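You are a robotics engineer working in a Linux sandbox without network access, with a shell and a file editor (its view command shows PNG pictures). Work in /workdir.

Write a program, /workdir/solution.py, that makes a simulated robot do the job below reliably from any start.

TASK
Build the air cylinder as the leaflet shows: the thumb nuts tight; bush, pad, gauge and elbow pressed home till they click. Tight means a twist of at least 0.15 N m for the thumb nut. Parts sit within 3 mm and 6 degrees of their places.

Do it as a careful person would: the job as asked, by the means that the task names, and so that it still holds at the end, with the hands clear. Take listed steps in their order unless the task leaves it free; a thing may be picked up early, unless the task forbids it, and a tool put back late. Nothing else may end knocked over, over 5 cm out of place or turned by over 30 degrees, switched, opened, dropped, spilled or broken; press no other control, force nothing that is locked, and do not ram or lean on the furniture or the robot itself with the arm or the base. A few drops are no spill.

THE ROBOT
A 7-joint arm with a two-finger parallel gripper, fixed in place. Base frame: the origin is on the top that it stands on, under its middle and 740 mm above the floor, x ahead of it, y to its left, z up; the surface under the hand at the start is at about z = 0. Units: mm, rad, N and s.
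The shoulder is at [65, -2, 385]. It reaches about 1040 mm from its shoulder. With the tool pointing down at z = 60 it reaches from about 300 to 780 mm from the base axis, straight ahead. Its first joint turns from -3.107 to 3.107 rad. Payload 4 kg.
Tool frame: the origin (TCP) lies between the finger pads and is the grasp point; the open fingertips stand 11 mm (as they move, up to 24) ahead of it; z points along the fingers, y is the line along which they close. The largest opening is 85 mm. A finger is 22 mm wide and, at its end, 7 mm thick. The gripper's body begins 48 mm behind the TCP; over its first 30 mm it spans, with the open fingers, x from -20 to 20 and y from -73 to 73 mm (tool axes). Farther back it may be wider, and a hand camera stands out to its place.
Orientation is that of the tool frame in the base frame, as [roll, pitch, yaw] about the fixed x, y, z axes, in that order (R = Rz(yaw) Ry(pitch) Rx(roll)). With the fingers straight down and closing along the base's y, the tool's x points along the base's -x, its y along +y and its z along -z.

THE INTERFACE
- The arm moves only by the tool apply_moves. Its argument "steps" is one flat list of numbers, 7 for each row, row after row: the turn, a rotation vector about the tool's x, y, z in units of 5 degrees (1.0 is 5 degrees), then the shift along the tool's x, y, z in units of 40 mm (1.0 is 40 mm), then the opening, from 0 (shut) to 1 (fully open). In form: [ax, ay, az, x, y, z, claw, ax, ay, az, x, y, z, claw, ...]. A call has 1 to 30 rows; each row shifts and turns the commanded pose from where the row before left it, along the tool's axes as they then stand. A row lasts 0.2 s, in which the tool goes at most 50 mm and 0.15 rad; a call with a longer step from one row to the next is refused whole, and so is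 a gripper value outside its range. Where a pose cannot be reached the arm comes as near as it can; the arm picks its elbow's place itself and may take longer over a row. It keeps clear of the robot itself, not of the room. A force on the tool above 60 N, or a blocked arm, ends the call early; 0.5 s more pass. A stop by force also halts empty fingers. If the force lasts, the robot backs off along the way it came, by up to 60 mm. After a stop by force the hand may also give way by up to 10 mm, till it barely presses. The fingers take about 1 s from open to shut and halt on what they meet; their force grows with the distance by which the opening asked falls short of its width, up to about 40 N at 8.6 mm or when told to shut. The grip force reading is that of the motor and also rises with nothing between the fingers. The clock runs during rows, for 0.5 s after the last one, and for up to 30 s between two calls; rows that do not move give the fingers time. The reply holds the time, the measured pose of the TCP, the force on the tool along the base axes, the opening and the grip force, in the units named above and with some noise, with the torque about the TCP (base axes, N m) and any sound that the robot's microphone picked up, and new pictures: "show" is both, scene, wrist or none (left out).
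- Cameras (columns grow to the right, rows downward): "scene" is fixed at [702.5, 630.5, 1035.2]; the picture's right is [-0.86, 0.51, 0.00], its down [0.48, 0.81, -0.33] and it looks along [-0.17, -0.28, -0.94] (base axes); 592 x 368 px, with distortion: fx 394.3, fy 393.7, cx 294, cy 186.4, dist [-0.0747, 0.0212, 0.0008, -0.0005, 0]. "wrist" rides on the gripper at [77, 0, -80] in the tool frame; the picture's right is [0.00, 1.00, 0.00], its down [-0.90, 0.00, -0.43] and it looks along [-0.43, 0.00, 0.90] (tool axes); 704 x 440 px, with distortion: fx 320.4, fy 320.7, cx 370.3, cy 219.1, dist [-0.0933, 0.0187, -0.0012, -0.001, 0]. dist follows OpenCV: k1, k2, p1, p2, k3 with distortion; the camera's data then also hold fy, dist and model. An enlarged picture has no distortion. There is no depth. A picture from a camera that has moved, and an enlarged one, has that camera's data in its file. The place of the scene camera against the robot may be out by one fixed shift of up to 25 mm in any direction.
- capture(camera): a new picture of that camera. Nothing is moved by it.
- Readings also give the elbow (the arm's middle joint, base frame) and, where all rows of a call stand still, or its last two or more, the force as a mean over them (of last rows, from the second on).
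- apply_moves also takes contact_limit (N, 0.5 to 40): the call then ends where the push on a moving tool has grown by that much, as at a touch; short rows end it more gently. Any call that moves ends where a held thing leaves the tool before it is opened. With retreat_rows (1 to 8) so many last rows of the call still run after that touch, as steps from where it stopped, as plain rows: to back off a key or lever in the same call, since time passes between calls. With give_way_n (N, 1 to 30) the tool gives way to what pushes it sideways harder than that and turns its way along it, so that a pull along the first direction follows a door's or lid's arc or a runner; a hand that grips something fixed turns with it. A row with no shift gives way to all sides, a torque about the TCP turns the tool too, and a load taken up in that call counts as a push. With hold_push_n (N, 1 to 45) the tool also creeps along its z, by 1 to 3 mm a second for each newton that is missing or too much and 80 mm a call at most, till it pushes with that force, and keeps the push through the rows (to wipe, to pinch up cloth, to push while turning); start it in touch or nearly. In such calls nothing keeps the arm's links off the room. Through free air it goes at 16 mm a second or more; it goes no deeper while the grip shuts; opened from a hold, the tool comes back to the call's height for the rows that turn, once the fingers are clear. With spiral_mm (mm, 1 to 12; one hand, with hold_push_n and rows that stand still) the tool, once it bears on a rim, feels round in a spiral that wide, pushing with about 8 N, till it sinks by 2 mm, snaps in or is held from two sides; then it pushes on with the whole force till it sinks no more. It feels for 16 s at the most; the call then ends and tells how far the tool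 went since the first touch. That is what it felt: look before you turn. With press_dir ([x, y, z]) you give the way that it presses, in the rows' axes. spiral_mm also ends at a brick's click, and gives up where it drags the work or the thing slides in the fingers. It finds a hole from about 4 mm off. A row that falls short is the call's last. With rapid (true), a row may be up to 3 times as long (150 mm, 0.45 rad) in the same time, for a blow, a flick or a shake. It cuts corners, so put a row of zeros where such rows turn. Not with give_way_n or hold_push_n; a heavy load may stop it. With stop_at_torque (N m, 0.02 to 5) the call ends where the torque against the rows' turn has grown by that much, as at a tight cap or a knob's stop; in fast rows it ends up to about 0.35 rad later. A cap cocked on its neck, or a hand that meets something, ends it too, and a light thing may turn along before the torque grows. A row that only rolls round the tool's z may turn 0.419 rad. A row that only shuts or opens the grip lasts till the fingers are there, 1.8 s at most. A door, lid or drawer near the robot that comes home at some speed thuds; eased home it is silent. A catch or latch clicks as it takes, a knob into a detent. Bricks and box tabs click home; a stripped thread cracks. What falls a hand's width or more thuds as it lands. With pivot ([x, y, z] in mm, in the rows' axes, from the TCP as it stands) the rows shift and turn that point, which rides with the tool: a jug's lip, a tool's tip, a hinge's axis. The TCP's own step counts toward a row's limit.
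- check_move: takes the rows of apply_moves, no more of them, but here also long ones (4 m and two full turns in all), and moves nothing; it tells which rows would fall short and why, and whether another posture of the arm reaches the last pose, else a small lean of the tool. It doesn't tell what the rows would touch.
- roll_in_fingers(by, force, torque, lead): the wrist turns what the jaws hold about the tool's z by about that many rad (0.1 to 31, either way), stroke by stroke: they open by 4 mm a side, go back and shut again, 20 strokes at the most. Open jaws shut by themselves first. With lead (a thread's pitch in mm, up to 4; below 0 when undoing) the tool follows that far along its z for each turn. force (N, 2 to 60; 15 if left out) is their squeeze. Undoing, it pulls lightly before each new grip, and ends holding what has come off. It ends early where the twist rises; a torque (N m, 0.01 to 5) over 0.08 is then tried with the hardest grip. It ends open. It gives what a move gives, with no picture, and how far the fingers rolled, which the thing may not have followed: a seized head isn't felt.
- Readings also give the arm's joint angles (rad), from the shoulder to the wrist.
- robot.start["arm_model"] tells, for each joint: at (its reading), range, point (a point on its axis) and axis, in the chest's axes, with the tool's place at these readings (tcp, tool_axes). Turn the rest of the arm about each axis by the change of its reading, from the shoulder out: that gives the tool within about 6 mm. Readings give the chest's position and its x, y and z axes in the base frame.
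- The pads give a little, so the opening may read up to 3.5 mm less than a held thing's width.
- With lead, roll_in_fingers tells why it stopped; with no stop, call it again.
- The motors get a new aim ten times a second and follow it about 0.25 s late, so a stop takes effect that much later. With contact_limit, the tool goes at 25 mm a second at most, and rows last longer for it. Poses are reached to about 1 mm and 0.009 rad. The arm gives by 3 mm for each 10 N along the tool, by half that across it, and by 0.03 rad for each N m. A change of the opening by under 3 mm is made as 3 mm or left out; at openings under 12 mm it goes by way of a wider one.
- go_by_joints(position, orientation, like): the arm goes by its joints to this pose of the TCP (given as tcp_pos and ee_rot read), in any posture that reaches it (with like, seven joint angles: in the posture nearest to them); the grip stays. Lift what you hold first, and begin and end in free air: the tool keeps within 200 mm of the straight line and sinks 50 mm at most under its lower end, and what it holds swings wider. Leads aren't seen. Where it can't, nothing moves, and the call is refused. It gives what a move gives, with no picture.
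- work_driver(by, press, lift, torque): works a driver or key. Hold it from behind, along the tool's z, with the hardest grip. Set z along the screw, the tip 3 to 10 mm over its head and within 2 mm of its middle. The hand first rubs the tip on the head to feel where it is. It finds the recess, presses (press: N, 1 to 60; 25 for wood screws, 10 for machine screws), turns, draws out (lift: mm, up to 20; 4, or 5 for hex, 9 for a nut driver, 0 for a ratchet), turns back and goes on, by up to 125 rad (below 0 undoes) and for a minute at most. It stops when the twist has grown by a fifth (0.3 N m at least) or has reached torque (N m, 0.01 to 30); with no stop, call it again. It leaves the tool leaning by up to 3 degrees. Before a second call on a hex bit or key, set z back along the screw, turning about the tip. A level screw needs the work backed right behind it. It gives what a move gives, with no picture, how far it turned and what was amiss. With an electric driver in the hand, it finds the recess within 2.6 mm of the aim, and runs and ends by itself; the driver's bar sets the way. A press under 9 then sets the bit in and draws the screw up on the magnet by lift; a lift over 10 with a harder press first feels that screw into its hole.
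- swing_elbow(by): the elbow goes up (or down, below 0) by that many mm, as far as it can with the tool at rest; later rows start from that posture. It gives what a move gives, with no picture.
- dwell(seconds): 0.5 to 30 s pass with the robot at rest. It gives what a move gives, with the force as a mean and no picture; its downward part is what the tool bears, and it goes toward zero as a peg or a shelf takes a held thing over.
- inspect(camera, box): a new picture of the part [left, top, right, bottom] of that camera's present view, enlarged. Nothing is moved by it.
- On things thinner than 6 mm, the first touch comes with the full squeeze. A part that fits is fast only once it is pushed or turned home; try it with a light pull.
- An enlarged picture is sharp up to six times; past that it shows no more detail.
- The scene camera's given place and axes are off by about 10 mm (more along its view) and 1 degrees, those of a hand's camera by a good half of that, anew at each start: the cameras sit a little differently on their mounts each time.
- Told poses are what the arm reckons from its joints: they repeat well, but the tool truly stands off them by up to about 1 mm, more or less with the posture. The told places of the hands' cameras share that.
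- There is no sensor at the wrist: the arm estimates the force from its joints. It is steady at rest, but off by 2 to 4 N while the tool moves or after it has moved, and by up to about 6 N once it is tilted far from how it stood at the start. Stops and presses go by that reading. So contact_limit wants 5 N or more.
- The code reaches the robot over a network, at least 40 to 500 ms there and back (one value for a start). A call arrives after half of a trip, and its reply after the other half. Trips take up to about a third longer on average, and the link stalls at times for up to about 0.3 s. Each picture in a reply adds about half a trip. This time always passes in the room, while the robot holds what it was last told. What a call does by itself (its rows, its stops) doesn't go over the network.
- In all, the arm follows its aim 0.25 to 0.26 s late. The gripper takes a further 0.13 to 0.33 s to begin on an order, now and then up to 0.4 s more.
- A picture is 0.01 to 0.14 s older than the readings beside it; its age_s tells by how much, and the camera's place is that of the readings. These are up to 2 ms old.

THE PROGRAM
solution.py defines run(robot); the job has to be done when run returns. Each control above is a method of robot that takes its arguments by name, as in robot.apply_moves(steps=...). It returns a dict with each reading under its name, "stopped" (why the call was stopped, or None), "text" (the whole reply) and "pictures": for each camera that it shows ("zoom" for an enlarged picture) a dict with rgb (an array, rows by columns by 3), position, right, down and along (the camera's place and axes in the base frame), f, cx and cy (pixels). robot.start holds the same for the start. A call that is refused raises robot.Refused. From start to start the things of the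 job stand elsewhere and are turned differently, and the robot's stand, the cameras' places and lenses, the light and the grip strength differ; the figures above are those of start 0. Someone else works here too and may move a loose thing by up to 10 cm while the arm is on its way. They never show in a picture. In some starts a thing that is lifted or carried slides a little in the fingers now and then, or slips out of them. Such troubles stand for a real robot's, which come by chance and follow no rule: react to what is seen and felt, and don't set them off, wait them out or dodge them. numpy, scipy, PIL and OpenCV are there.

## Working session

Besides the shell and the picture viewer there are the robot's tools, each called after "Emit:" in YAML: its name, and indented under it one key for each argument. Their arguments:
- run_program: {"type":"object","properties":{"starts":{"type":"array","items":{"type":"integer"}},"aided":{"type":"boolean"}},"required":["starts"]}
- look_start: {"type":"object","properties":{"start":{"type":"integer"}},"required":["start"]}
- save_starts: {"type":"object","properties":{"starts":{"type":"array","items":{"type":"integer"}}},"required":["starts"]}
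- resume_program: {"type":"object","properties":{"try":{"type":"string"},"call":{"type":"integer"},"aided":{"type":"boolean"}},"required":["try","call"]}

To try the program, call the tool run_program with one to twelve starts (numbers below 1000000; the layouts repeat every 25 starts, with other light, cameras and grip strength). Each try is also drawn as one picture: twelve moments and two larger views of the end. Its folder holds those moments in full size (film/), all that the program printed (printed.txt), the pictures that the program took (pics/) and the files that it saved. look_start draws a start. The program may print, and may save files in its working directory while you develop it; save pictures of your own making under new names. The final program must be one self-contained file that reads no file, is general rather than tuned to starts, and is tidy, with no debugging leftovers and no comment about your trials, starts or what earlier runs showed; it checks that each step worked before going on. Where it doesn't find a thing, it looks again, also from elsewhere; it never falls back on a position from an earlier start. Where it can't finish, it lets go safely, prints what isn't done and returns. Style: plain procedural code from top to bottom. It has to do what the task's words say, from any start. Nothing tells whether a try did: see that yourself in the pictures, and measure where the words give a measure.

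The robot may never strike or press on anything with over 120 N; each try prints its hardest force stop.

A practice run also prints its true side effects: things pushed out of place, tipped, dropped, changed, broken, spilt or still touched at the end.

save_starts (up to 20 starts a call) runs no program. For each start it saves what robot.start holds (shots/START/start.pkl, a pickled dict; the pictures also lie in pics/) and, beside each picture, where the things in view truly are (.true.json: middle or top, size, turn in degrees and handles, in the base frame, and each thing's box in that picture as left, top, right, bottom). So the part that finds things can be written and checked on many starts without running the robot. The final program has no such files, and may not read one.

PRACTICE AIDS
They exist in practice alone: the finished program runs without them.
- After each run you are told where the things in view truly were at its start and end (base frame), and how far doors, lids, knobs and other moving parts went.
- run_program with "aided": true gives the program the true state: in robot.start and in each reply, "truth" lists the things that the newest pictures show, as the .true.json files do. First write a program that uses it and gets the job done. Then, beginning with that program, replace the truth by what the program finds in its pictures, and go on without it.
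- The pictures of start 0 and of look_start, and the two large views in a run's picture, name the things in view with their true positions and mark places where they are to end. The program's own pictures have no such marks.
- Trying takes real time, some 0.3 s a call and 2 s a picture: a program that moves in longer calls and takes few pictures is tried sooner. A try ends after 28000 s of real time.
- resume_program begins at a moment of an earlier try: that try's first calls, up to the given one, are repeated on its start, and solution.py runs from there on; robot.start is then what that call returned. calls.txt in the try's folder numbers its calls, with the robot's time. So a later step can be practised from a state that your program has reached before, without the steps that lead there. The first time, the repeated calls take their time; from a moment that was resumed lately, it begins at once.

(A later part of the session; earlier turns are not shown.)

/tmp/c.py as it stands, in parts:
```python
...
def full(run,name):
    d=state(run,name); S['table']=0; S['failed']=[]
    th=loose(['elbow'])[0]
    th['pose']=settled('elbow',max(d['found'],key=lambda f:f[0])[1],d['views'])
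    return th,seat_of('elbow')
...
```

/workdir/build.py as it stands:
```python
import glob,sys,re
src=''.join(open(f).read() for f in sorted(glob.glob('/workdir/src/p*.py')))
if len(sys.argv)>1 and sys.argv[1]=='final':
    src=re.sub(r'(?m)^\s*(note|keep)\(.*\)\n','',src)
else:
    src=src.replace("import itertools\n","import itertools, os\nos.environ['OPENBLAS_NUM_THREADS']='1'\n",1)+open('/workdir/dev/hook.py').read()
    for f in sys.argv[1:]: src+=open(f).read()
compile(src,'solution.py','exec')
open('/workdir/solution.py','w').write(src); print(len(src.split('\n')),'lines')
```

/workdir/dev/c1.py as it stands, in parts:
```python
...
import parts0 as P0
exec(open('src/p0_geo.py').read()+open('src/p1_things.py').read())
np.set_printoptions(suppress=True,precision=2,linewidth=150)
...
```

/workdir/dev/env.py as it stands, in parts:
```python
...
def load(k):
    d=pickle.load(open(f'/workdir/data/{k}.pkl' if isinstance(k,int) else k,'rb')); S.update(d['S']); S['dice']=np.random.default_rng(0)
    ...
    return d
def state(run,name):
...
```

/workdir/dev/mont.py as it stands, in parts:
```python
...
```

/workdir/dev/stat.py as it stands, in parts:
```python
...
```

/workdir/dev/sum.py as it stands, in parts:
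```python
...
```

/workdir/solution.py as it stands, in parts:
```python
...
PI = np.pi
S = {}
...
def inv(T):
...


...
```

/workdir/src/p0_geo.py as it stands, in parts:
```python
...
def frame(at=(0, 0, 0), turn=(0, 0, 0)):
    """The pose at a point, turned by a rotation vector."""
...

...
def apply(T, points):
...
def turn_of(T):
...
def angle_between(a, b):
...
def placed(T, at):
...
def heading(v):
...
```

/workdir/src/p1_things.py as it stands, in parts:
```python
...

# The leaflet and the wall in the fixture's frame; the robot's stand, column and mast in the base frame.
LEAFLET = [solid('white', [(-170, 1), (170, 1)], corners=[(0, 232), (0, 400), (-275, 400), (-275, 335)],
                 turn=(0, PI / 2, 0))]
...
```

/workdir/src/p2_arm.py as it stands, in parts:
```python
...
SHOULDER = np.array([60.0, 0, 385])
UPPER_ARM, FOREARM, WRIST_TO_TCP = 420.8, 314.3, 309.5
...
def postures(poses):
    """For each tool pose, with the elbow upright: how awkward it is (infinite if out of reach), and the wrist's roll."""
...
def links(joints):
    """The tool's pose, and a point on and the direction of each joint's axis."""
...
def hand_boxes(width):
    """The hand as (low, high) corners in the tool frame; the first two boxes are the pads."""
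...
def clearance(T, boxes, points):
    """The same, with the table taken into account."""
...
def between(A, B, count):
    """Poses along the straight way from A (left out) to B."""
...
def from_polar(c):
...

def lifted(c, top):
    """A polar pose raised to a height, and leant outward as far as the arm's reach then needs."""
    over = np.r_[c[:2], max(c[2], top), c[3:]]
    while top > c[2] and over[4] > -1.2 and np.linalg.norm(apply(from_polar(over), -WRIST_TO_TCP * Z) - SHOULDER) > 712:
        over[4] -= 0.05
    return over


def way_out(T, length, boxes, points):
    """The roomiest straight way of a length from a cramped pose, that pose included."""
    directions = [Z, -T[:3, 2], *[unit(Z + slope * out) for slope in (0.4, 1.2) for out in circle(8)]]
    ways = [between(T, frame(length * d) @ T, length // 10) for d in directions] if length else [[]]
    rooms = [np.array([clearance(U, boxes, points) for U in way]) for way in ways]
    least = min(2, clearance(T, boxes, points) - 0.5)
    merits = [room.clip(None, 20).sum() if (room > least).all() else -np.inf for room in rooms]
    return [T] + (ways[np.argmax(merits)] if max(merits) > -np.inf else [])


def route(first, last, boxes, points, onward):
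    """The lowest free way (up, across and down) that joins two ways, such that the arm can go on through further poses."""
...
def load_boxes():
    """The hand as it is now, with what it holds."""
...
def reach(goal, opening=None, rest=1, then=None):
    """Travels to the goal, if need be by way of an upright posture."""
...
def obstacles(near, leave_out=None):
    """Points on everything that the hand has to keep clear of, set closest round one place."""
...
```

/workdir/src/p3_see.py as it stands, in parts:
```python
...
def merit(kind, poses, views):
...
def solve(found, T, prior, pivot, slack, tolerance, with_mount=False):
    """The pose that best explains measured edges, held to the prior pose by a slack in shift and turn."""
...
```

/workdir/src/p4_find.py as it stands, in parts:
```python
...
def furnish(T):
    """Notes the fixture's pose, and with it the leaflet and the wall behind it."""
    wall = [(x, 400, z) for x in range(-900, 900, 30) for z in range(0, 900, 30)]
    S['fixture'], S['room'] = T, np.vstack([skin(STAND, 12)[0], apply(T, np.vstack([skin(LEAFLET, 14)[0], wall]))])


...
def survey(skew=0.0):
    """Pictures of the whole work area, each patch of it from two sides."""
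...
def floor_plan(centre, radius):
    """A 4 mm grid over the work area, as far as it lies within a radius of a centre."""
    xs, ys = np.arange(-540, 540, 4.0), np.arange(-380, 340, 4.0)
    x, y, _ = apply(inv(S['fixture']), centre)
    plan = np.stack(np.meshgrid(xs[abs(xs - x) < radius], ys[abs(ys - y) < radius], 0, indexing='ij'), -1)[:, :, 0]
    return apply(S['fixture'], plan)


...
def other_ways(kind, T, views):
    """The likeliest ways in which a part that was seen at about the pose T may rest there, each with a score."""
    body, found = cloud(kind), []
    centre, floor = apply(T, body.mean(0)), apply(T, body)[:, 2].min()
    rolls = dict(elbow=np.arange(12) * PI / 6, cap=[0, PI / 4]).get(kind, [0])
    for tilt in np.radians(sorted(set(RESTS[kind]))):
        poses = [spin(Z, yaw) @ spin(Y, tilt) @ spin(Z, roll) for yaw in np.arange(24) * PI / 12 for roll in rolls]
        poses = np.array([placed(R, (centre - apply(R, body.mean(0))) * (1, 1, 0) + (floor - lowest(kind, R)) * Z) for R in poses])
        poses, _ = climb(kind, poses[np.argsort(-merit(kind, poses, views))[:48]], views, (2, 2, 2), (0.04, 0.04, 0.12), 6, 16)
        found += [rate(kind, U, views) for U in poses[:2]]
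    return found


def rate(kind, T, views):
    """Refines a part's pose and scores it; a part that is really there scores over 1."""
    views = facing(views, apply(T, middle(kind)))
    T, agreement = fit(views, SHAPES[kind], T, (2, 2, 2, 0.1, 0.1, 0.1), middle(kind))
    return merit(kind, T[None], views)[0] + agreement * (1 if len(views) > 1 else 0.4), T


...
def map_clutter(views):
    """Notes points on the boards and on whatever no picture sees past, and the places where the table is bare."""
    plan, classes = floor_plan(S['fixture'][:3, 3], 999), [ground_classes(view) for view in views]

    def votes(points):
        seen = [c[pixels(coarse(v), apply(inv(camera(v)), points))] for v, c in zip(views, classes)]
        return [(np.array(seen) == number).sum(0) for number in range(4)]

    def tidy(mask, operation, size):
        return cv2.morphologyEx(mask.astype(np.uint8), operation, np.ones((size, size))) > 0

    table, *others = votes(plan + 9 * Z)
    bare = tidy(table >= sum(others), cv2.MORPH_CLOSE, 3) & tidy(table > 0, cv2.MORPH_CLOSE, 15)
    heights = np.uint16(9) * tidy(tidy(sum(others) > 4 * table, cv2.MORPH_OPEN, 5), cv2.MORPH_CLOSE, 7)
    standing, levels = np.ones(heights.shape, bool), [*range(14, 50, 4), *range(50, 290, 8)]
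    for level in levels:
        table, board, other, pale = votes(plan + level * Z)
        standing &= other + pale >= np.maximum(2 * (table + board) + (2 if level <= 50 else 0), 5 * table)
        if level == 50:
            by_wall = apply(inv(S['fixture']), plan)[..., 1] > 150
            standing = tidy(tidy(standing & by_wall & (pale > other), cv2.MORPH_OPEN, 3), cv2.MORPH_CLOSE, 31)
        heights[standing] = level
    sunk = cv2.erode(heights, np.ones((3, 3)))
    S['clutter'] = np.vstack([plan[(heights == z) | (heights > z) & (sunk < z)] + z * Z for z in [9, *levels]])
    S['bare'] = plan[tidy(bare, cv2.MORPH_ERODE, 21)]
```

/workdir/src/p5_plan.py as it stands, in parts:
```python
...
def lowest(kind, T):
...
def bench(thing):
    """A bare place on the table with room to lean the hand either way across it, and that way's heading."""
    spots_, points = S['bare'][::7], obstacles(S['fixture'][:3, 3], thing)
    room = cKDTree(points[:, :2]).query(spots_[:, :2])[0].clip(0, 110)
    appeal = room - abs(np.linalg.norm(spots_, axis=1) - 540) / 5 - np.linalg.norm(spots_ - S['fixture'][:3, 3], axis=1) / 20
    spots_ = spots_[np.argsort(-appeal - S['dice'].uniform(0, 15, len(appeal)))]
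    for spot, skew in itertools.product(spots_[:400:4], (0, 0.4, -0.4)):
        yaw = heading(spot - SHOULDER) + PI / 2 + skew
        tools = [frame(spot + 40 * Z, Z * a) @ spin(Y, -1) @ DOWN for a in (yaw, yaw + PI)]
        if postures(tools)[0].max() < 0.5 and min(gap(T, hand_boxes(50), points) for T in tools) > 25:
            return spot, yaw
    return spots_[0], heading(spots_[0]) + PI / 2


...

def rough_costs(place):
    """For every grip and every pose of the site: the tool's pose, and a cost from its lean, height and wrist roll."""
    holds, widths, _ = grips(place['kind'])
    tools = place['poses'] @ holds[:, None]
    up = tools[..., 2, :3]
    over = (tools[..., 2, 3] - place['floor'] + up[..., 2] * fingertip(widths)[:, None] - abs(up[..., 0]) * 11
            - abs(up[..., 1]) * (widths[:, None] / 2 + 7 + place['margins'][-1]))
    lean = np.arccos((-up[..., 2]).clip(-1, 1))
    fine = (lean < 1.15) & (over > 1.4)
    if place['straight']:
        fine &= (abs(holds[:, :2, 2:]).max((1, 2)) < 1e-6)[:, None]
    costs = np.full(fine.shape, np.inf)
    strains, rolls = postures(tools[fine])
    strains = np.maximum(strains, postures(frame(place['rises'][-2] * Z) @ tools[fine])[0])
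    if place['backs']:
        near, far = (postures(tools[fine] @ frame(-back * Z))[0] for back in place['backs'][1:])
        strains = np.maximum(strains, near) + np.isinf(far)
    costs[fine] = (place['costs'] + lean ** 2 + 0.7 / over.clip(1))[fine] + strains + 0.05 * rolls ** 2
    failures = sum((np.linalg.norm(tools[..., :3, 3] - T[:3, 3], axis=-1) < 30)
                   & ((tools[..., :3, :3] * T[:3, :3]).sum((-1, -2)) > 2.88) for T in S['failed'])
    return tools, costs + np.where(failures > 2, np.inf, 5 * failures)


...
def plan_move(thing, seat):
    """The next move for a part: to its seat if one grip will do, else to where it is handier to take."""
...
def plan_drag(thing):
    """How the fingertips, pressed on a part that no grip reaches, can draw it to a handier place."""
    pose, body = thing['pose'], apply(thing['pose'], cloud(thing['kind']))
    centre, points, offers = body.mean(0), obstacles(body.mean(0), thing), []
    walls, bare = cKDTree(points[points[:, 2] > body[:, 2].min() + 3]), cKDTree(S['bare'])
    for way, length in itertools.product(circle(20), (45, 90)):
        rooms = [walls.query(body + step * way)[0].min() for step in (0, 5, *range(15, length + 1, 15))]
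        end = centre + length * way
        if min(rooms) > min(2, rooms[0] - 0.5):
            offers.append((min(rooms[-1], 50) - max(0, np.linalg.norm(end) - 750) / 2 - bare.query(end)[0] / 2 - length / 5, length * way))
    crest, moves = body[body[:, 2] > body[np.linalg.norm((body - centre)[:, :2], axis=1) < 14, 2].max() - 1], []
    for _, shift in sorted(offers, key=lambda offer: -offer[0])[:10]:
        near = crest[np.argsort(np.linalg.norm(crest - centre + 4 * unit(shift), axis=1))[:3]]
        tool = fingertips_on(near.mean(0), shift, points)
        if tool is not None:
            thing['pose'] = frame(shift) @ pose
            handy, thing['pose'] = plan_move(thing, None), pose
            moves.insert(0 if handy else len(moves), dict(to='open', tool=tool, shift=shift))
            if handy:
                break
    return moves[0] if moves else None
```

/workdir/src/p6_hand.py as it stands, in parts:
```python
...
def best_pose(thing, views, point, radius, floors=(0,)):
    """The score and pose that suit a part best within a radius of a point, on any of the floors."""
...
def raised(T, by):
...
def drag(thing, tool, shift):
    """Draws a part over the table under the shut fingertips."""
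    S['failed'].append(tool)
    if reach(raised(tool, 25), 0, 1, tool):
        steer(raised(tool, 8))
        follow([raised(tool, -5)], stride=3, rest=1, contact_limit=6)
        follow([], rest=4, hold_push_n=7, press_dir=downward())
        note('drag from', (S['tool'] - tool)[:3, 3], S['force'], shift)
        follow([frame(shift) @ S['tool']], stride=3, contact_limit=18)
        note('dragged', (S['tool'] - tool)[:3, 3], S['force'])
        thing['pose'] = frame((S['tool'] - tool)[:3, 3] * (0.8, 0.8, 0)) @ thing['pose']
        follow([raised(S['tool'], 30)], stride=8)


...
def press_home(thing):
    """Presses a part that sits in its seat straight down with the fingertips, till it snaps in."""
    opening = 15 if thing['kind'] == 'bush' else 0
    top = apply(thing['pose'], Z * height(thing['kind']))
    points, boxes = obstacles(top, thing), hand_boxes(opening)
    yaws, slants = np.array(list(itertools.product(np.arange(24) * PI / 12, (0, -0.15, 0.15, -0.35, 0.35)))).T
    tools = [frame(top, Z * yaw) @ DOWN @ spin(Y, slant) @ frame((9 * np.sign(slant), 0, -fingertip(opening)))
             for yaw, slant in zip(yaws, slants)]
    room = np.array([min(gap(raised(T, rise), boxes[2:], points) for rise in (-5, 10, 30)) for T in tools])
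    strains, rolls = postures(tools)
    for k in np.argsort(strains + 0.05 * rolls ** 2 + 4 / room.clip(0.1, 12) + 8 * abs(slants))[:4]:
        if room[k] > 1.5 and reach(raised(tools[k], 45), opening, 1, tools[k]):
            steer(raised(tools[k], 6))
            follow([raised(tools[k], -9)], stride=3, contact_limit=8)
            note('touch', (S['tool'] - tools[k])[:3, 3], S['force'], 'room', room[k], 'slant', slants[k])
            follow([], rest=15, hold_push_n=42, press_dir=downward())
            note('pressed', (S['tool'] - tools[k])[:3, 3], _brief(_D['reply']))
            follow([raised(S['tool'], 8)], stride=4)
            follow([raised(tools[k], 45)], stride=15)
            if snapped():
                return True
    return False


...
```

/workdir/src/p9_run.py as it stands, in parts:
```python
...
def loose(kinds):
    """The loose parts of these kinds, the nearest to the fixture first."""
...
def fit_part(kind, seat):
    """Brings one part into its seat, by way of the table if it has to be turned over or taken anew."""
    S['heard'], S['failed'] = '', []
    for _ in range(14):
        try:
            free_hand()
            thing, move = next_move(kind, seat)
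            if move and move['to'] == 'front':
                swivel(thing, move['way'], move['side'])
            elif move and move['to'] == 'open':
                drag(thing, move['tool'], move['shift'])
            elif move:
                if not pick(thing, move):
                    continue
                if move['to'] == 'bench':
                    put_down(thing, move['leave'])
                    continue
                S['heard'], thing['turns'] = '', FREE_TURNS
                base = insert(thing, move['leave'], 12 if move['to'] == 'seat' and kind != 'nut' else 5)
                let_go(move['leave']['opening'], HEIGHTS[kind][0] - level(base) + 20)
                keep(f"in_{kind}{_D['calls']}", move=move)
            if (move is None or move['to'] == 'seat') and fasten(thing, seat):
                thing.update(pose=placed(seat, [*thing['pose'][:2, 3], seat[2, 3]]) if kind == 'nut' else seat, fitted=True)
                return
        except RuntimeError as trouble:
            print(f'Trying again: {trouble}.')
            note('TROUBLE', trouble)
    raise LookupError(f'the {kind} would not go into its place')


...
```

View /tmp/b.png

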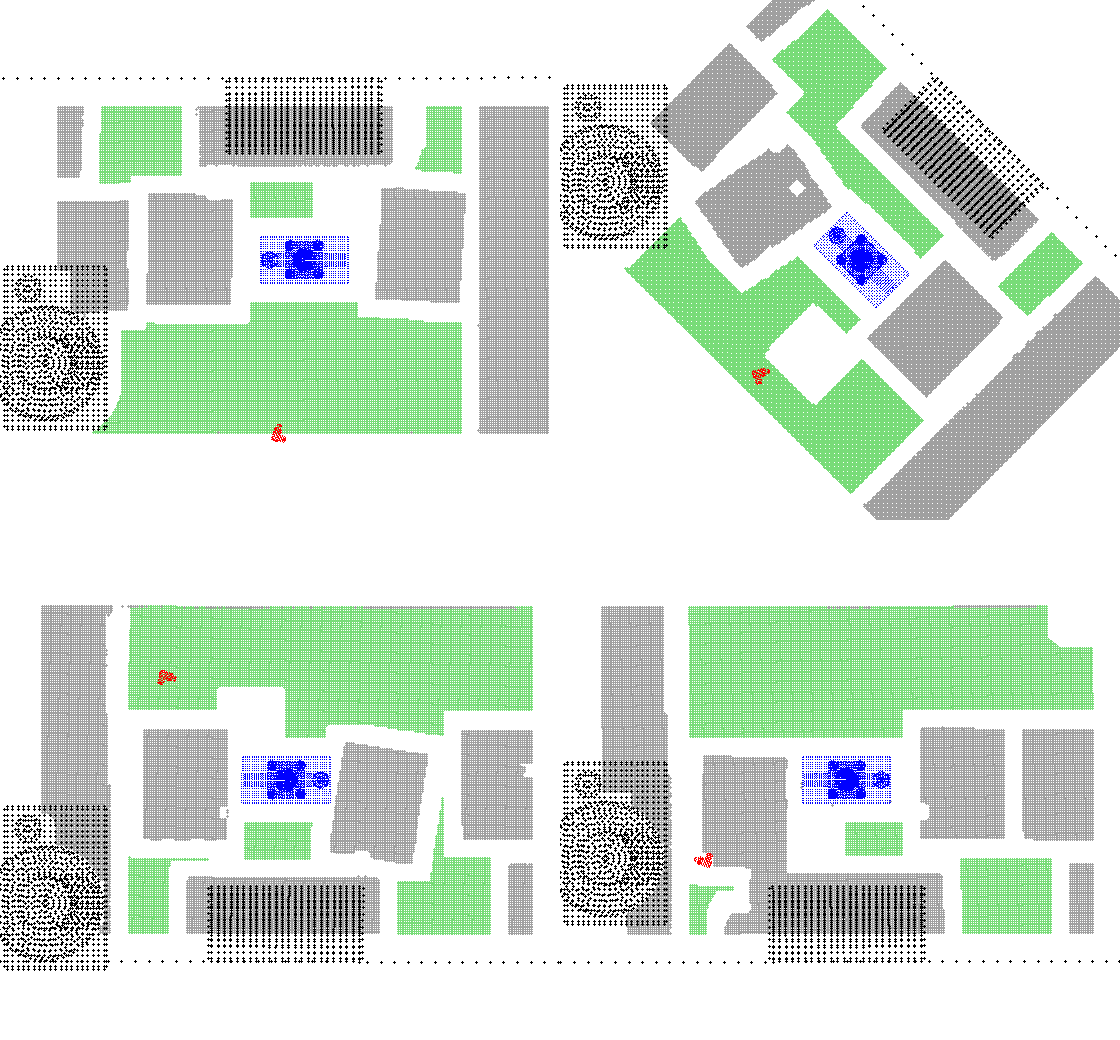

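```bash
cd /workdir && cat > dev/why.py <<'EOF'
def why_follows(way):
    joints, now, (low, high) = S['joints'], S['joints'], np.transpose(S['arm']['range'])
    for n,goal in enumerate(way):
        for _ in range(2):
            T, points, axes = links(joints)
            J = np.c_[np.cross(axes, T[:3, 3] - points), axes].T
            step = J.T @ np.linalg.solve(J @ J.T + 1e-6 * np.eye(6), np.r_[(goal - T)[:3, 3], turn_of(goal @ inv(T))])
            joints = joints + step
        why=[(joints < low + 0.05).any() or (joints > high - 0.05).any(),abs(step).max() > 0.05,abs(joints[2]) > max(1.3, abs(now[2]) + 0.1),joints[5] * np.sign(now[5]) < min(0.2, abs(now[5]) - 0.05),min(((S['room'] - p) ** 2).sum(1).min() for p in (points[3], (points[3] + points[5]) / 2)) < 85 ** 2]
        if any(why): print('   fail',n,len(way),np.array(why,int),joints); return False
    print('   ok',joints)
    return True
def home():
    bearing = heading(apply(S['fixture'], (0, -100, 0)) - SHOULDER)
    S['joints']=np.array([bearing,.42,0,1.38,0,1.33,0]); S['tool']=links(S['joints'])[0]
def try_route(goal,then,opening=None,leads=(0,60,140)):
    global arm_follows
    af=arm_follows; arm_follows=why_follows
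    boxes = load_boxes() if opening is None else np.vstack([load_boxes(), hand_boxes(opening)[:10]])
    pts=obstacles(goal[:3,3]); onward=between(goal, then, 1 + int(np.linalg.norm((then - goal)[:3, 3]) / 20))
    print('clear',clearance(goal,boxes,pts),[len(way_out(goal,l,boxes,pts)) for l in (60,140)],postures([goal,then]))
    for lead in leads:
        r=route(way_out(S['tool'],lead,boxes,pts),way_out(goal,lead,boxes,pts)[::-1],boxes,pts,onward); print(lead,r is not None)
        if r is not None: break
    arm_follows=af
EOF
cat > /tmp/c4.py <<'EOF'
__name__='x'
exec(open('/tmp/c.py').read()); exec(open('/workdir/dev/why.py').read())
th,seat=full('036_start215','locate880'); print(S['arm']['range'])
m=plan_move(th,seat); T=m['take']['tool']; print(T[:3]); home(); try_route(T@frame(-60*Z),T,m['take']['opening'],(0,))
for run,name in (('036_start214','locate939'),('036_start200','locate1026')):
    th,seat=full(run,name); m=plan_move(th,seat); home(); S['held']=th; th['grip']=inv(m['take']['tool'])@m['take']['pose']; S['width']=m['width']
    L=m['leave']['tool']; print(run,L[:3]); try_route(raised(L,24),L,None,(0,140)); S['held']=None
EOF
python3 /tmp/c4.py
```

```text
[[-3.05433, 3.05433], [-2.19911, 2.19911], [-3.05433, 3.05433], [0.03491, 2.53073], [-3.05433, 3.05433], [-2.04204, 2.04204], [-3.05433, 3.05433]]
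[[  0.3    0.94  -0.17 215.31]
 [  0.81  -0.35  -0.47  -1.29]
 [ -0.5    0.    -0.87  37.98]]
clear 30.723845 [7, 15] (array([0., 0.]), array([-0.12, -0.71]))
   fail 27 28 [0 0 0 1 0] [ 0.8   1.04  0.25  2.47  0.65  0.11 -0.06]
   fail 28 29 [0 0 0 1 0] [ 0.79  1.04  0.25  2.47  0.67  0.11 -0.09]
   fail 30 31 [0 0 0 1 0] [ 0.79  1.04  0.25  2.47  0.68  0.11 -0.1 ]
   fail 32 33 [0 0 0 1 0] [ 0.79  1.04  0.25  2.47  0.69  0.11 -0.11]
   fail 37 38 [0 0 0 1 0] [ 0.79  1.04  0.25  2.47  0.7   0.11 -0.11]
   fail 40 41 [0 0 0 1 0] [ 0.79  1.04  0.25  2.47  0.7   0.11 -0.12]
   fail 43 44 [0 0 0 1 0] [ 0.79  1.04  0.25  2.47  0.7   0.11 -0.12]
   fail 47 48 [0 0 0 1 0] [ 0.79  1.04  0.25  2.47  0.7   0.12 -0.12]
   fail 26 52 [1 0 0 0 0] [ 0.55 -0.06 -0.09  1.62  0.3   1.99  0.61]
   fail 10 59 [1 0 0 0 0] [ 0.53  0.47  0.02  0.58 -0.01  2.03  0.  ]
   fail 16 68 [1 0 0 0 0] [0.53 0.32 0.02 0.55 0.04 2.01 0.1 ]
0 False
036_start214 [[   0.23   -0.97   -0.13  617.15]
 [  -0.84   -0.26    0.48 -243.85]
 [  -0.5     0.     -0.87   62.07]]
clear 11.024239 [7, 15] (array([0., 0.]), array([-0.69, -0.68]))
0 False
   fail 30 50 [0 1 0 0 0] [-0.56  0.48  0.13  2.04 -0.21  1.02 -0.23]
   fail 34 53 [0 1 0 0 0] [-0.59  1.14  0.08  0.58 -0.39  1.71 -0.66]
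   fail 33 54 [1 1 0 0 0] [-0.61  1.34  0.05 -0.01 -0.45  2.02 -0.84]
   fail 35 56 [1 1 0 0 0] [-0.61  1.3   0.06  0.08 -0.45  1.99 -0.81]
   fail 38 61 [1 1 0 0 0] [-0.61  1.24  0.04  0.05 -0.45  2.01 -0.84]
   fail 43 65 [0 1 0 0 0] [-0.58  0.56  0.12  1.7  -0.31  1.16 -0.37]
   fail 16 69 [1 0 0 0 0] [-0.5   0.49  0.01  0.62 -0.01  2.02  0.  ]
   fail 18 73 [1 0 0 0 0] [-0.5   0.45  0.02  0.54 -0.01  2.04  0.  ]
   fail 56 78 [0 1 0 0 0] [-0.61  1.23  0.02  0.14 -0.41  1.96 -0.81]
   fail 65 87 [1 1 0 0 0] [-0.62  1.36  0.02 -0.16 -0.45  2.11 -0.89]
   fail 74 96 [1 1 0 0 0] [-0.61  1.28  0.03  0.02 -0.44  2.01 -0.84]
140 False
036_start200 [[  0.5   -0.     0.87 432.71]
 [ -0.    -1.    -0.   277.07]
 [  0.87   0.    -0.5   57.2 ]]
clear 11.068912 [7, 15] (array([0.7 , 0.72]), array([2.83, 2.8 ]))
   fail 11 23 [0 0 0 1 0] [ 1.49  0.61  0.74  2.19  0.69  0.11 -1.31]
   fail 11 25 [0 0 0 1 0] [ 1.5   0.53  0.72  2.18  0.84  0.2  -1.46]
   fail 11 26 [0 0 0 0 1] [ 1.56  0.49  0.74  2.2   1.09  0.26 -1.76]
   fail 12 28 [0 0 0 0 1] [ 1.56  0.43  0.64  2.23  1.37  0.42 -2.12]
   fail 21 32 [1 0 0 0 0] [ 1.37  0.64  0.22  2.36  1.87  0.87 -3.03]
   fail 25 36 [1 0 0 0 0] [ 1.3   0.66  0.12  2.36  1.87  0.94 -3.03]
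   fail 28 38 [1 0 0 0 0] [ 1.24  0.72  0.05  2.36  1.9   1.   -3.09]
   fail 32 42 [1 0 0 0 0] [ 1.2   0.73 -0.01  2.36  1.9   1.04 -3.08]
   fail 36 46 [1 0 0 0 0] [ 1.17  0.72 -0.05  2.36  1.89  1.06 -3.06]
   fail 10 52 [1 0 0 0 0] [ 0.67  0.47  0.02  0.58 -0.01  2.03  0.  ]
   fail 48 58 [1 0 0 0 0] [ 1.15  0.72 -0.07  2.36  1.89  1.07 -3.06]
0 False
   fail 35 52 [1 0 0 0 0] [ 1.62  0.82  0.36  2.29  1.75  0.78 -3.12]
   fail 35 53 [1 0 0 0 0] [ 1.54  0.74  0.25  2.29  1.7   0.86 -3.02]
   fail 37 55 [1 0 0 0 0] [ 1.47  0.73  0.15  2.28  1.7   0.92 -3.01]
   fail 40 57 [1 0 0 0 0] [ 1.41  0.79  0.08  2.28  1.74  0.98 -3.07]
   fail 44 61 [1 0 0 0 0] [ 1.34  0.8  -0.02  2.28  1.74  1.05 -3.06]
   fail 47 64 [1 0 0 0 0] [ 1.34  0.8  -0.02  2.28  1.74  1.05 -3.06]
   fail 16 67 [1 0 0 0 0] [ 0.67  0.49  0.01  0.62 -0.01  2.02  0.  ]
   fail 18 70 [1 0 0 0 0] [ 0.67  0.45  0.02  0.54 -0.01  2.04  0.  ]
   fail 57 74 [1 0 0 0 0] [ 1.31  0.8  -0.06  2.28  1.75  1.08 -3.06]
   fail 64 81 [1 0 0 0 0] [ 1.3   0.8  -0.07  2.28  1.75  1.08 -3.05]
   fail 73 90 [1 0 0 0 0] [ 1.36  0.8   0.01  2.28  1.74  1.03 -3.06]
140 False
```

```bash
cd /workdir && grep -B12 -A6 "TROUBLE there is no way" runs/036_start221/log.txt | cut -c1-140; echo; grep -B14 -A22 "TROUBLE the nut did not" runs/036_start214/log.txt | grep -v stroke | cut -c1-160; python3 dev/sum.py 036 0; python3 dev/stat.py 036 | cut -c1-150 | grep -E "^(locate|check)"
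```

```text
[80 189s]   at 1.74 [ 581.2 -233.1    8.2] tilt 0.41 low 8.21 moved [-0.2  0.  -0. ]
[87 208s] drag from [ 1.5 -0.5 -0.1] [-0.5 -1.7  7.5] [-27.8 -85.6   0. ]
[89 215s] dragged [-28.1 -86.   -2.5] [-1.  -0.7  0.4]
[94 223s] locate tube 40.00 [1.83, 1.82, 1.05, 0.96]
[94 223s]   at 1.83 [ 575.1 -259.     6.5] tilt 38.72 low -0.28 moved [12.1 38.4 -3.9]
[99 232s] locate tube 40.00 [1.77, 1.76, 1.75, 1.05]
[99 232s]   at 1.77 [ 575.1 -259.1    6.8] tilt 38.61 low 0.01 moved [ 0.1 -0.1  0.3]
[101 237s] pick tube agree 0.88 merit 0.88 shift [ 0.2  0.2 -0.1] open 38.60
[104 242s] gripped 24.00 of 24.60 off [-0.2 -0.3  0.1] 27.10
[106 244s]     no route
[108 252s]   < go_by_joints None q [-0.6  0.4 -0.1  1.4  0.   1.3 -0. ] F [-1.1 -1.5  1.4] | 
[108 252s]     no route
[108 252s] TROUBLE there is no way to put the part down
[110 259s] load tube 0.71 0.54 shift [-0.2  0.2  0.7] turn [ 0.3 -0.8  0.1] w 24.00
[121 275s] locate tube 40.00 [1.8, 1.79, 1.01, 0.98]
[121 275s]   at 1.80 [ 574.9 -259.1    6.8] tilt 37.52 low 0.22 moved [-0.3 -0.6  0.8]
[123 282s] pick tube agree 0.88 merit 0.96 shift [-0.   0.2 -0.2] open 38.60
[126 287s] gripped 24.00 of 24.60 off [ 0.1 -1.   0.2] 26.60
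[130 295s] load tube 0.71 0.55 shift [0.  0.2 0.8] turn [ 0.4 -0.6  0.1] w 24.00

[253 490s] drift [-0.1 -0.3  0.3] 0.67
[254 491s] lined [-0.1  0.6  0. ] F [ 0.4  0.2 -2.5]
[255 494s] lowered to 93.50 of 94 off [-0.2 -0.5] F [-0.4 -0.2 -1.5]
[262 505s] check cap 2 1.83 [-0.5  0.6 -0.1] [ 0.3 -0.3  0.1]
[266 513s] locate nut 40.50 [1.67, 1.67]
[266 513s]   at 1.68 [621.9 -95.4  -8.5] tilt 0.69 low -8.54 moved [-0.1 -0.8 -6.5]
[266 513s] plan seat 2.56 22.20 [0, 0] -156.21
[268 519s] pick nut agree 0.74 merit 0.71 shift [ 0.1 -0.1  0.1] open 36.20
[271 524s] gripped 21.20 of 22.20 off [ 0.4 -0.2  0.1] 33.10
[278 535s] load nut 0.71 0.60 shift [-0.2  0.5  0.4] turn [ 0.  -2.8 -0.1] w 21.20
[278 535s] drift [ 0.4  0.7 -0.1] 0.81
[281 538s] lined [0.3 0.6 0.2] F [ 0.2 -0.7 -2.2]
[282 540s] lowered to 115.02 of 116 off [-0.6 -1.5] F [-2.5 -2.6 -0.9]
[294 558s] TROUBLE the nut did not run down
[299 567s] locate nut 40.50 [0.83, 0.81, 0.71, 0.59]
[303 574s] locate nut 40.50 [0.61]
[303 574s]   at 1.60 [ 520.  -172.   136.9] tilt 179.44 low 115.89 moved [ 0.1  0.3 -6. ]
[303 574s] plan bench 5.30 22.20 [60, 30] 65.60
[305 581s] pick nut agree 0.91 merit 0.57 shift [ 0.2 -1.7 -0.1] open 36.20
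[308 586s] gripped 21.20 of 22.20 off [-0.1 -0.3 -0. ] 33.80
[313 596s] load nut 0.89 0.90 shift [ 0.3  0.3 -0.1] turn [ 0.  -0.6 -0. ] w 21.20
[325 614s] locate nut 40.50 [1.83, 1.82, 1.13]
[325 614s]   at 1.83 [ 691.6 -146.    -0.6] tilt 0.79 low -0.59 moved [ 0.2 -1.2  0.3]
[325 614s] plan seat 1.83 22.20 [0, 0] -177.74
[327 621s] pick nut agree 0.91 merit 0.88 shift [-0.4  0.5  0.2] open 36.20
[330 626s] gripped 0.00 of 22.20 off [ 0.5 -0.2 -0.2] 24.30
[336 636s] locate nut 40.50 [-0.36]
[340 643s] locate nut 170 [1.62, -0.36]
[340 643s]   at 1.65 [625.3 -92.9   2. ] tilt 12.32 low 0.79 moved [-68.5  53.4  12.2]
[344 652s] locate nut 40.50 [1.86, 1.83, 1.26]
[344 652s]   at 1.86 [620.9 -92.5  -0. ] tilt 0.26 low -0.03 moved [-2.3  0.2 -1.8]
[344 652s] plan seat 1.96 22.20 [0, 0] 176.06
[346 657s] pick nut agree 0.89 merit 0.87 shift [-0.   0.2  0.1] open 36.20
[349 662s] gripped 21.60 of 22.20 off [ 0.7 -0.1 -0.5] 33.90
[356 672s] load nut 0.88 0.88 shift [-0.5  0.5  0. ] turn [-0.  -0.6 -0. ] w 21.60
[356 672s] drift [ 0.2  0.8 -0.3] 0.82
036_start200 checks 15 last elbow picks 17 noroute 5 [1084 2301s] end real 3318.73 cpu 101.73
036_start201 checks 16 last elbow picks 20 noroute 30 [980 2296s] end real 3078.39 cpu 118.29
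036_start202 checks 15 last elbow picks 15 noroute 26 [812 1735s] end real 2703.75 cpu 100.71
036_start203 checks 15 last elbow picks 17 noroute 0 [1187 2268s] end real 3393.74 cpu 102.49
036_start205 checks 15 last elbow picks 23 noroute 10 [1117 2468s] end real 3388.99 cpu 116.67
036_start208 checks 13 last gauge picks 19 noroute 3 [985 2043s] end real 3080.18 cpu 118.09
036_start214 checks 14 last elbow picks 24 noroute 7 [1054 2104s] end real 3031.24 cpu 117.87
036_start215 checks 13 last gauge picks 17 noroute 13 [1051 2354s] end real 3335.33 cpu 187.32
036_start218 checks 13 last gauge picks 16 noroute 8 [1236 2561s] end real 3784.94 cpu 121.71
036_start221 checks 15 last elbow picks 27 noroute 5 [1076 2211s] end real 3191.62 cpu 126.25
check barrel 10 med 1.36 low 1.14(036:218@83) 1.3(036:215@119) 1.32(036:221@165) 1.34(036:200@77)
check bush 10 med 1.27 low 1.21(036:218@1039) 1.21(036:221@913) 1.23(036:208@787) 1.23(036:214@847)
check cap 10 med 1.73 low 1.61(036:200@231) 1.66(036:218@234) 1.68(036:221@387) 1.71(036:208@210)
check elbow 14 med 1.66 low 1.5(036:200@1084) 1.57(036:221@1076) 1.58(036:200@1074) 1.63(036:202@800)
check gauge 10 med 1.81 low 1.72(036:215@876) 1.74(036:200@1002) 1.77(036:201@891) 1.79(036:202@769)
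check nut 40 med 1.73 low 1.61(036:221@619) 1.64(036:218@278) 1.64(036:218@431) 1.64(036:221@436)
check pad 10 med 1.67 low 1.53(036:218@1069) 1.63(036:200@966) 1.63(036:215@840) 1.64(036:205@965)
check piston 10 med 1.23 low 1.15(036:208@106) 1.17(036:202@103) 1.17(036:218@130) 1.19(036:215@146)
check ring 10 med 1.15 low 1.03(036:221@286) 1.09(036:203@157) 1.12(036:208@154) 1.12(036:218@182)
check spring 10 med 0.95 low 0.84(036:200@203) 0.84(036:221@346) 0.85(036:208@181) 0.87(036:203@180)
check tube 10 med 0.85 low 0.7(036:221@261) 0.73(036:200@151) 0.79(036:214@177) 0.8(036:201@185)
locate barrel 10 med 1.25 low 1.03(036:221@141) 1.07(036:200@55) 1.09(036:202@55) 1.19(036:208@56)
locate bush 12 med 1.71 low 1.55(036:200@909) 1.55(036:203@991) 1.61(036:203@969) 1.62(036:208@759)
locate cap 11 med 1.84 low 1.73(036:215@231) 1.73(036:221@363) 1.74(036:200@207) 1.81(036:218@211)
locate elbow 55 med 1.53 low 0.78(036:208@938) 0.79(036:208@934) 0.81(036:208@985) 0.84(036:208@930)
locate gauge 11 med 1.89 low 1.46(036:205@991) 1.65(036:205@969) 1.72(036:200@970) 1.84(036:221@971)
locate nut 67 med 1.78 low 0.83(036:214@299) 1.09(036:201@484) 1.25(036:205@422) 1.5(036:202@213)
locate pad 12 med 1.73 low 1.54(036:221@932) 1.63(036:221@936) 1.64(036:203@1045) 1.67(036:221@917)
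locate piston 16 med 1.54 low 1.22(036:221@189) 1.27(036:214@108) 1.36(036:215@123) 1.39(036:221@169)
locate ring 14 med 1.99 low 1.76(036:218@162) 1.85(036:214@181) 1.91(036:200@155) 1.92(036:221@265)
locate spring 12 med 1.62 low 1.24(036:221@304) 1.55(036:221@323) 1.59(036:205@198) 1.61(036:202@159)
locate tube 16 med 1.85 low 1.7(036:221@80) 1.71(036:221@70) 1.76(036:221@61) 1.77(036:221@99)
```

```bash
cd /workdir && cat > dev/ed.py <<'EOF'
def sub(f, a, b, n=1):
    f='/workdir/src/'+f
    s=open(f).read(); assert s.count(a)>=1, (f,a); open(f,'w').write(s.replace(a,b,n))
EOF
python3 - <<'EOF'
exec(open('/workdir/dev/ed.py').read())
sub('p4_find.py','''    centre, floor = apply(T, body.mean(0)), apply(T, body)[:, 2].min()
''','''    centre, floors = apply(T, body.mean(0)), (0, 9) if lowest(kind, T) < 14 else (lowest(kind, T),)
''')
sub('p4_find.py','''        poses = np.array([placed(R, (centre - apply(R, body.mean(0))) * (1, 1, 0) + (floor - lowest(kind, R)) * Z) for R in poses])
''','''        poses = np.array([placed(R, (centre - apply(R, body.mean(0))) * (1, 1, 0) + (floor - lowest(kind, R)) * Z)
                          for R in poses for floor in floors])
''')
sub('p4_find.py','''    return merit(kind, T[None], views)[0] + agreement * (1 if len(views) > 1 else 0.4), T
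''','''    sunk = max(0, -2 - lowest(kind, T))
    return merit(kind, T[None], views)[0] + agreement * (1 if len(views) > 1 else 0.4) - 0.1 * sunk, T
''')
sub('p4_find.py','''    S['bare'] = plan[tidy(bare, cv2.MORPH_ERODE, 21)]''','''    S['bare'] = plan[tidy(bare, cv2.MORPH_ERODE, 21) & (apply(inv(S['fixture']), plan)[..., 1] > FRONT_EDGE + 140)]''')
sub('p4_find.py',"np.arange(-380, 340, 4.0)","np.arange(FRONT_EDGE, 340, 4.0)")
sub('p1_things.py','''# The leaflet and the wall in the fixture's frame; the robot's stand, column and mast in the base frame.
''','''# The table's front edge, the wall and the leaflet in the fixture's frame; the robot's stand and mast in the base frame.
FRONT_EDGE, WALL = -380, 400
''')
sub('p4_find.py',"wall = [(x, 400, z)","wall = [(x, WALL, z)")
sub('p2_arm.py',"min(0.2, abs(now[5]) - 0.05)","min(0.08, abs(now[5]) - 0.03)")
sub('p2_arm.py',"< 4.2]","< 5.8]")
sub('p2_arm.py','''def lifted(c, top):''','''def stretch(T):
    """How far the wrist is from the shoulder at a pose of the tool."""
    return np.linalg.norm(apply(T, -WRIST_TO_TCP * Z) - SHOULDER)


def lifted(c, top):''')
sub('p2_arm.py',"np.linalg.norm(apply(from_polar(over), -WRIST_TO_TCP * Z) - SHOULDER) > 712","stretch(from_polar(over)) > 712")
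sub('p2_arm.py','''    ways = [between(T, frame(length * d) @ T, length // 10) for d in directions] if length else [[]]
''','''    ends = [frame(length * d) @ T for d in directions]
    ways = [between(T, end, length // 10) for end in ends if length and stretch(end) < max(722, stretch(T))] or [[]]
''')
sub('p5_plan.py',"+ strains + 0.05 * rolls ** 2\n    failures","+ strains + roll_cost(rolls)\n    failures")
sub('p5_plan.py','''def rough_costs(place):''','''def roll_cost(rolls):
    return 0.05 * rolls ** 2 + 3 * (abs(rolls) - 2.5).clip(0)


def rough_costs(place):''')
sub('p6_hand.py',"strains + 0.05 * rolls ** 2 +","strains + roll_cost(rolls) +")
sub('p5_plan.py',"""            offers.append((min(rooms[-1], 50) - max(0, np.linalg.norm(end) - 750) / 2 - bare.query(end)[0] / 2 - length / 5, length * way))
""","""            tried = sum(angle_between(way, shift) < 0.6 for shift in thing.get('drawn', []))
            appeal = min(rooms[-1], 50) - max(0, np.linalg.norm(end) - 750) / 2 - bare.query(end)[0] / 2 - length / 5
            offers.append((appeal - 40 * tried, length * way))
""")
sub('p6_hand.py',"""    S['failed'].append(tool)
    if reach(raised(tool, 25), 0, 1, tool):""","""    S['failed'].append(tool)
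    thing.setdefault('drawn', []).append(shift)
    if reach(raised(tool, 25), 0, 1, tool):""")
sub('p9_run.py',"for _ in range(14):","for _ in range(25):")
sub('p5_plan.py',"S['fixture'][:3, 3], axis=1) / 20","S['fixture'][:3, 3], axis=1) / 12")
EOF
python3 /tmp/c4.py; cat > /tmp/c5.py <<'EOF'
exec(open('/workdir/dev/env.py').read())
def keep(*a,**k): pass
_D=dict(calls=0)
d=state('036_start214','locate266'); th=min(loose(['nut']),key=lambda t:np.linalg.norm(t['pose'][:2,3]-(621,-95))); print(th['pose'])
s,T=best_pose(th,d['views'],apply(th['pose'],10*Z),40); print(s,T)
EOF
python3 /tmp/c5.py
```

```text
[[-3.05433, 3.05433], [-2.19911, 2.19911], [-3.05433, 3.05433], [0.03491, 2.53073], [-3.05433, 3.05433], [-2.04204, 2.04204], [-3.05433, 3.05433]]
[[  0.3    0.94  -0.17 215.31]
 [  0.81  -0.35  -0.47  -1.29]
 [ -0.5    0.    -0.87  37.98]]
clear 30.723845 [7, 15] (array([0., 0.]), array([-0.12, -0.71]))
   fail 27 28 [0 0 0 1 0] [ 0.8   1.04  0.25  2.47  0.65  0.11 -0.06]
   fail 28 29 [0 0 0 1 0] [ 0.79  1.04  0.25  2.47  0.67  0.11 -0.09]
   fail 30 31 [0 0 0 1 0] [ 0.79  1.04  0.25  2.47  0.68  0.11 -0.1 ]
   fail 32 33 [0 0 0 1 0] [ 0.79  1.04  0.25  2.47  0.69  0.11 -0.11]
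   fail 37 38 [0 0 0 1 0] [ 0.79  1.04  0.25  2.47  0.7   0.11 -0.11]
   fail 40 41 [0 0 0 1 0] [ 0.79  1.04  0.25  2.47  0.7   0.11 -0.12]
   fail 43 44 [0 0 0 1 0] [ 0.79  1.04  0.25  2.47  0.7   0.11 -0.12]
   fail 47 48 [0 0 0 1 0] [ 0.79  1.04  0.25  2.47  0.7   0.12 -0.12]
   fail 26 52 [1 0 0 0 0] [ 0.55 -0.06 -0.09  1.62  0.3   1.99  0.61]
   fail 10 59 [1 0 0 0 0] [ 0.53  0.47  0.02  0.58 -0.01  2.03  0.  ]
   fail 16 68 [1 0 0 0 0] [0.53 0.32 0.02 0.55 0.04 2.01 0.1 ]
   fail 31 56 [1 0 0 0 0] [ 1.16  0.54  0.85  2.15 -0.19  0.79 -3.06]
   fail 29 58 [1 0 0 0 0] [ 1.13  0.42  0.79  2.08 -0.05  0.92 -3.04]
   fail 28 61 [1 0 0 0 0] [ 1.09  0.33  0.71  2.01  0.04  1.04 -3.01]
   fail 28 64 [1 0 0 0 0] [ 1.07  0.26  0.66  1.95  0.09  1.15 -3.05]
   fail 27 68 [1 0 0 0 0] [ 1.02  0.17  0.57  1.8   0.14  1.37 -3.04]
   fail 29 71 [1 0 0 0 0] [ 0.98  0.14  0.51  1.73  0.16  1.47 -3.04]
   fail 30 74 [1 0 0 0 0] [ 0.95  0.12  0.47  1.65  0.17  1.56 -3.04]
   fail 32 78 [1 0 0 0 0] [ 0.93  0.1   0.45  1.53  0.18  1.69 -3.02]
   fail 35 82 [1 0 0 0 0] [ 0.95  0.1   0.47  1.38  0.2   1.85 -3.1 ]
   fail 10 89 [1 0 0 0 0] [ 0.53  0.47  0.02  0.58 -0.01  2.03  0.  ]
   fail 17 98 [1 0 0 0 0] [ 0.55  0.33  0.07  0.53 -0.    2.   -0.29]
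0 False
036_start214 [[   0.23   -0.97   -0.13  617.15]
 [  -0.84   -0.26    0.48 -243.85]
 [  -0.5     0.     -0.87   62.07]]
clear 11.024239 [7, 15] (array([0., 0.]), array([-0.69, -0.68]))
0 False
   ok [-0.57  1.46  0.07  0.45 -0.41  1.65 -0.66]
140 True
036_start200 [[ -0.71   0.     0.71 433.51]
 [  0.     1.    -0.   277.07]
 [ -0.71   0.    -0.71  59.14]]
clear 10.522231 [7, 15] (array([0.85, 0.9 ]), array([-0.13, -0.19]))
   ok [ 1.07  1.07  0.02  2.24  2.21  0.86 -0.2 ]
0 True
[[ -0.83   0.56  -0.05 622.53]
 [  0.56   0.83  -0.   -94.66]
 [  0.04  -0.03  -1.    18.8 ]
 [  0.     0.     0.     1.  ]]
1.7046350538730621 [[ -0.98   0.19  -0.   621.82]
 [  0.19   0.98  -0.   -95.42]
 [  0.    -0.    -1.    21.22]
 [  0.     0.     0.     1.  ]]
```

```bash
cd /workdir && sed -i 's/min(0.2, abs(now\[5\]) - 0.05)/min(0.08, abs(now[5]) - 0.03)/' dev/why.py && cat > dev/n2.py <<'EOF'
exec(open('/workdir/dev/env.py').read())
import collections
R=collections.defaultdict(list)
for run in sorted(glob.glob('/workdir/runs/03[56]*')):
    base=pickle.load(open(run+'/survey.pkl','rb'))['S']
    for f in sorted(glob.glob(run+'/locate*.pkl')):
        d=pickle.load(open(f,'rb')); kind=d['kind']
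        if not d['found'] or kind not in ('nut','bush','pad'): continue
        s0,T0=max(d['found'],key=lambda f:f[0])
        if s0<1.3 or abs(T0[2,2])<0.98: continue
        S.update(base); S.update(d['S'])
        head=dict(nut=15.2,bush=20.6,pad=15.2)[kind]
        U=T0@frame(Z*2*head,X*PI)
        s1,T1=rate(kind,U,d['views']); s1+=0.1*max(0,-2-lowest(kind,T1))
        s0,T0=rate(kind,T0,d['views']); s0+=0.1*max(0,-2-lowest(kind,T0))
        R[kind,T0[2,2]>0].append(round(s0-s1,2))
for k in R: print(k,len(R[k]),np.sort(R[k])[:14],np.median(R[k]))
EOF
python3 dev/n2.py
```

```text
('nut', np.True_) 115 [0.48 0.49 0.49 0.53 0.54 0.55 0.57 0.57 0.57 0.59 0.59 0.59 0.6  0.6 ] 0.73
('bush', np.False_) 4 [0.19 0.34 0.6  0.69] 0.47
('bush', np.True_) 19 [0.75 0.83 0.83 0.83 0.84 0.84 0.86 0.86 0.88 0.89 0.9  0.9  0.91 0.92] 0.89
('pad', np.True_) 22 [0.46 0.48 0.52 0.52 0.53 0.53 0.54 0.55 0.55 0.57 0.58 0.6  0.61 0.62] 0.59
('nut', np.False_) 10 [0.01 0.02 0.04 0.06 0.07 0.09 0.09 0.11 0.2  0.28] 0.08
```

```bash
cd /workdir && python3 - <<'EOF'
exec(open('/workdir/dev/ed.py').read())
sub('p4_find.py','''    """Refines a part's pose and scores it; a part that is really there scores over 1."""
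''','''    """Refines a part's pose and scores it; a part that is really there scores over 1.

    From above, the head of an upturned part passes for an upright one, so a pose with the stem up is favoured."""
''')
sub('p4_find.py','''    sunk = max(0, -2 - lowest(kind, T))
    return merit(kind, T[None], views)[0] + agreement * (1 if len(views) > 1 else 0.4) - 0.1 * sunk, T
''','''    bias = 0.2 * (kind in ('nut', 'bush', 'pad') and T[2, 2] < -0.95) - 0.1 * max(0, -2 - lowest(kind, T))
    return merit(kind, T[None], views)[0] + agreement * (1 if len(views) > 1 else 0.4) + bias, T
''')
EOF
(for k in $(seq 0 2 24); do timeout 300 python3 dev/h2.py $k; done > /tmp/h_a.txt 2>&1 &) ; for k in $(seq 1 2 23); do timeout 300 python3 dev/h2.py $k; done > /tmp/h_b.txt 2>&1; sleep 25; sort -n /tmp/h_a.txt /tmp/h_b.txt | cut -c1-230
```

```text
                          ~~~~^^^
    S.pop('yaws',None); d=load(k); furnish(S['fixture']); S['table']=0; S['held']=None
  File "/workdir/dev/h2.py", line 5, in <module>
  File "<string>", line 23, in load
0 28s elbow 21>26B94:2.8 49>45:5.5 yaws [-30. 180.]
FileNotFoundError: [Errno 2] No such file or directory: '/workdir/data/17.pkl'
Traceback (most recent call last):
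1 28s nut 60>30B90:5.2 30>60B0:3.3 0>0:1.8 | elbow 45>41B94:4.2 49>45:5.2 yaws [-30. 180.]
2 29s nut 45>45:4.5 | elbow 19>4B94:1.7 34>60P-15:6.8 0>0:3.8 yaws [-15. 120.]
3 32s elbow 30>56B94:4.1 64>30P-30:7.3 SW17(-4) 15>15:2.2 yaws [-30. 180.]
4 31s elbow 6>4B94:1.9 49>45P-15:6.2 15>15:2.2 yaws [-30. 180.]
5 42s nut 2>0B90:1.6 30>60B0:3.3 0>0:2.0 | elbow 15>15B180:2.7 45>41B94:3.8 64>30P-30:7.2 SW17(-4) 15>15:2.2 yaws [-30. 180.]
6 30s nut 15>0B90:2.0 30>60B0:3.6 0>0:1.9 | elbow 30>56B94:4.2 34>60P-15:7.1 0>0:3.8 yaws [-15. 120.]
7 29s elbow 7>4B94:1.7 64>30:5.2 yaws [-30. 180.]
8 31s nut 45>45:4.2 | elbow 10>11B94:2.7 64>30P-30:6.9 SW17(-4) 15>15:2.2 yaws [-30. 180.]
9 29s elbow 45>41B94:3.7 64>30P-30:7.4 SW17(-4) 15>15:2.2 yaws [-30. 180.]
10 31s nut 60>30B90:5.4 30>60B0:3.7 0>0:1.9 | elbow 23>23B94:4.8 49>45:5.3 yaws [-30. 180.]
11 32s elbow 15>16B94:2.7 34>60P-30:6.2 SW17(-4) 15>15:2.2 yaws [-30. 180.]
12 35s elbow 20>19B94:3.3 64>30P-30:7.4 SW17(-4) 15>15:2.2 yaws [-30. 180.]
13 37s elbow DRAG[  0 -89]@54 64>30P-30:7.3 SW17(-4) 15>15:2.2 yaws [-30. 180.]
14 34s piston 9>8B98:1.1 38>60B0:2.9 0>0:1.2 | nut 0>0B180:2.5 30>60B90:5.7 30>60B0:3.4 0>0:2.0 | elbow 8>4B94:1.7 64>30P-30:7.4 SW17(-4) 15>15:2.2 yaws [-30. 180.]
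15 30s elbow 28>34B94:4.6 34>60P-15:7.1 0>0:3.8 yaws [-15. 120.]
16 28s nut 60>30B90:5.1 30>60B0:3.3 0>0:1.9 | elbow 65>30:5.4 yaws [-30. 180.]
18 43s elbow DRAG[-26  36]@43 60>60B94:7.7 41>45B180:3.7 45>41B94:3.8 34>60P105:6.5 SW9(4) 0>0:2.4 yaws [-30. 180.]
19 42s elbow 32>32B95:5.1 44>16B94:2.6 41>45B180:3.7 45>41B94:3.8 34>60P105:6.5 SW9(4) 0>0:2.4 yaws [-30. 180.]
20 29s elbow 3>4B94:1.7 64>30P-30:7.3 SW17(-4) 15>15:2.2 yaws [-30. 180.]
21 32s piston 16>8B98:1.3 38>60B0:3.1 0>0:1.2 | nut DRAG[  7 -44]@43 60>60:6.0 | elbow 29>41B94:3.2 64>30P-30:7.5 SW17(-4) 15>15:2.2 yaws [-30. 180.]
22 29s elbow 45>41B94:3.6 34>60P120:6.7 SW9(4) 0>0:3.5 yaws [-30. 180.]
23 29s elbow 18>19B94:2.6 64>30:5.0 yaws [-30. 180.]
```

```bash
cd /workdir && cat /tmp/h_a.txt | tail -1 | cut -c1-200; python3 build.py; (nohup sh -c 'for i in $(seq 1 250); do free -m | sed -n 2p; sleep 20; done' > /tmp/mem.log 2>&1 &) ; rm -rf runs/00* runs/01* runs/02*
```

```text
22 29s elbow 45>41B94:3.6 34>60P120:6.7 SW9(4) 0>0:3.5 yaws [-30. 180.]
2075 lines
```

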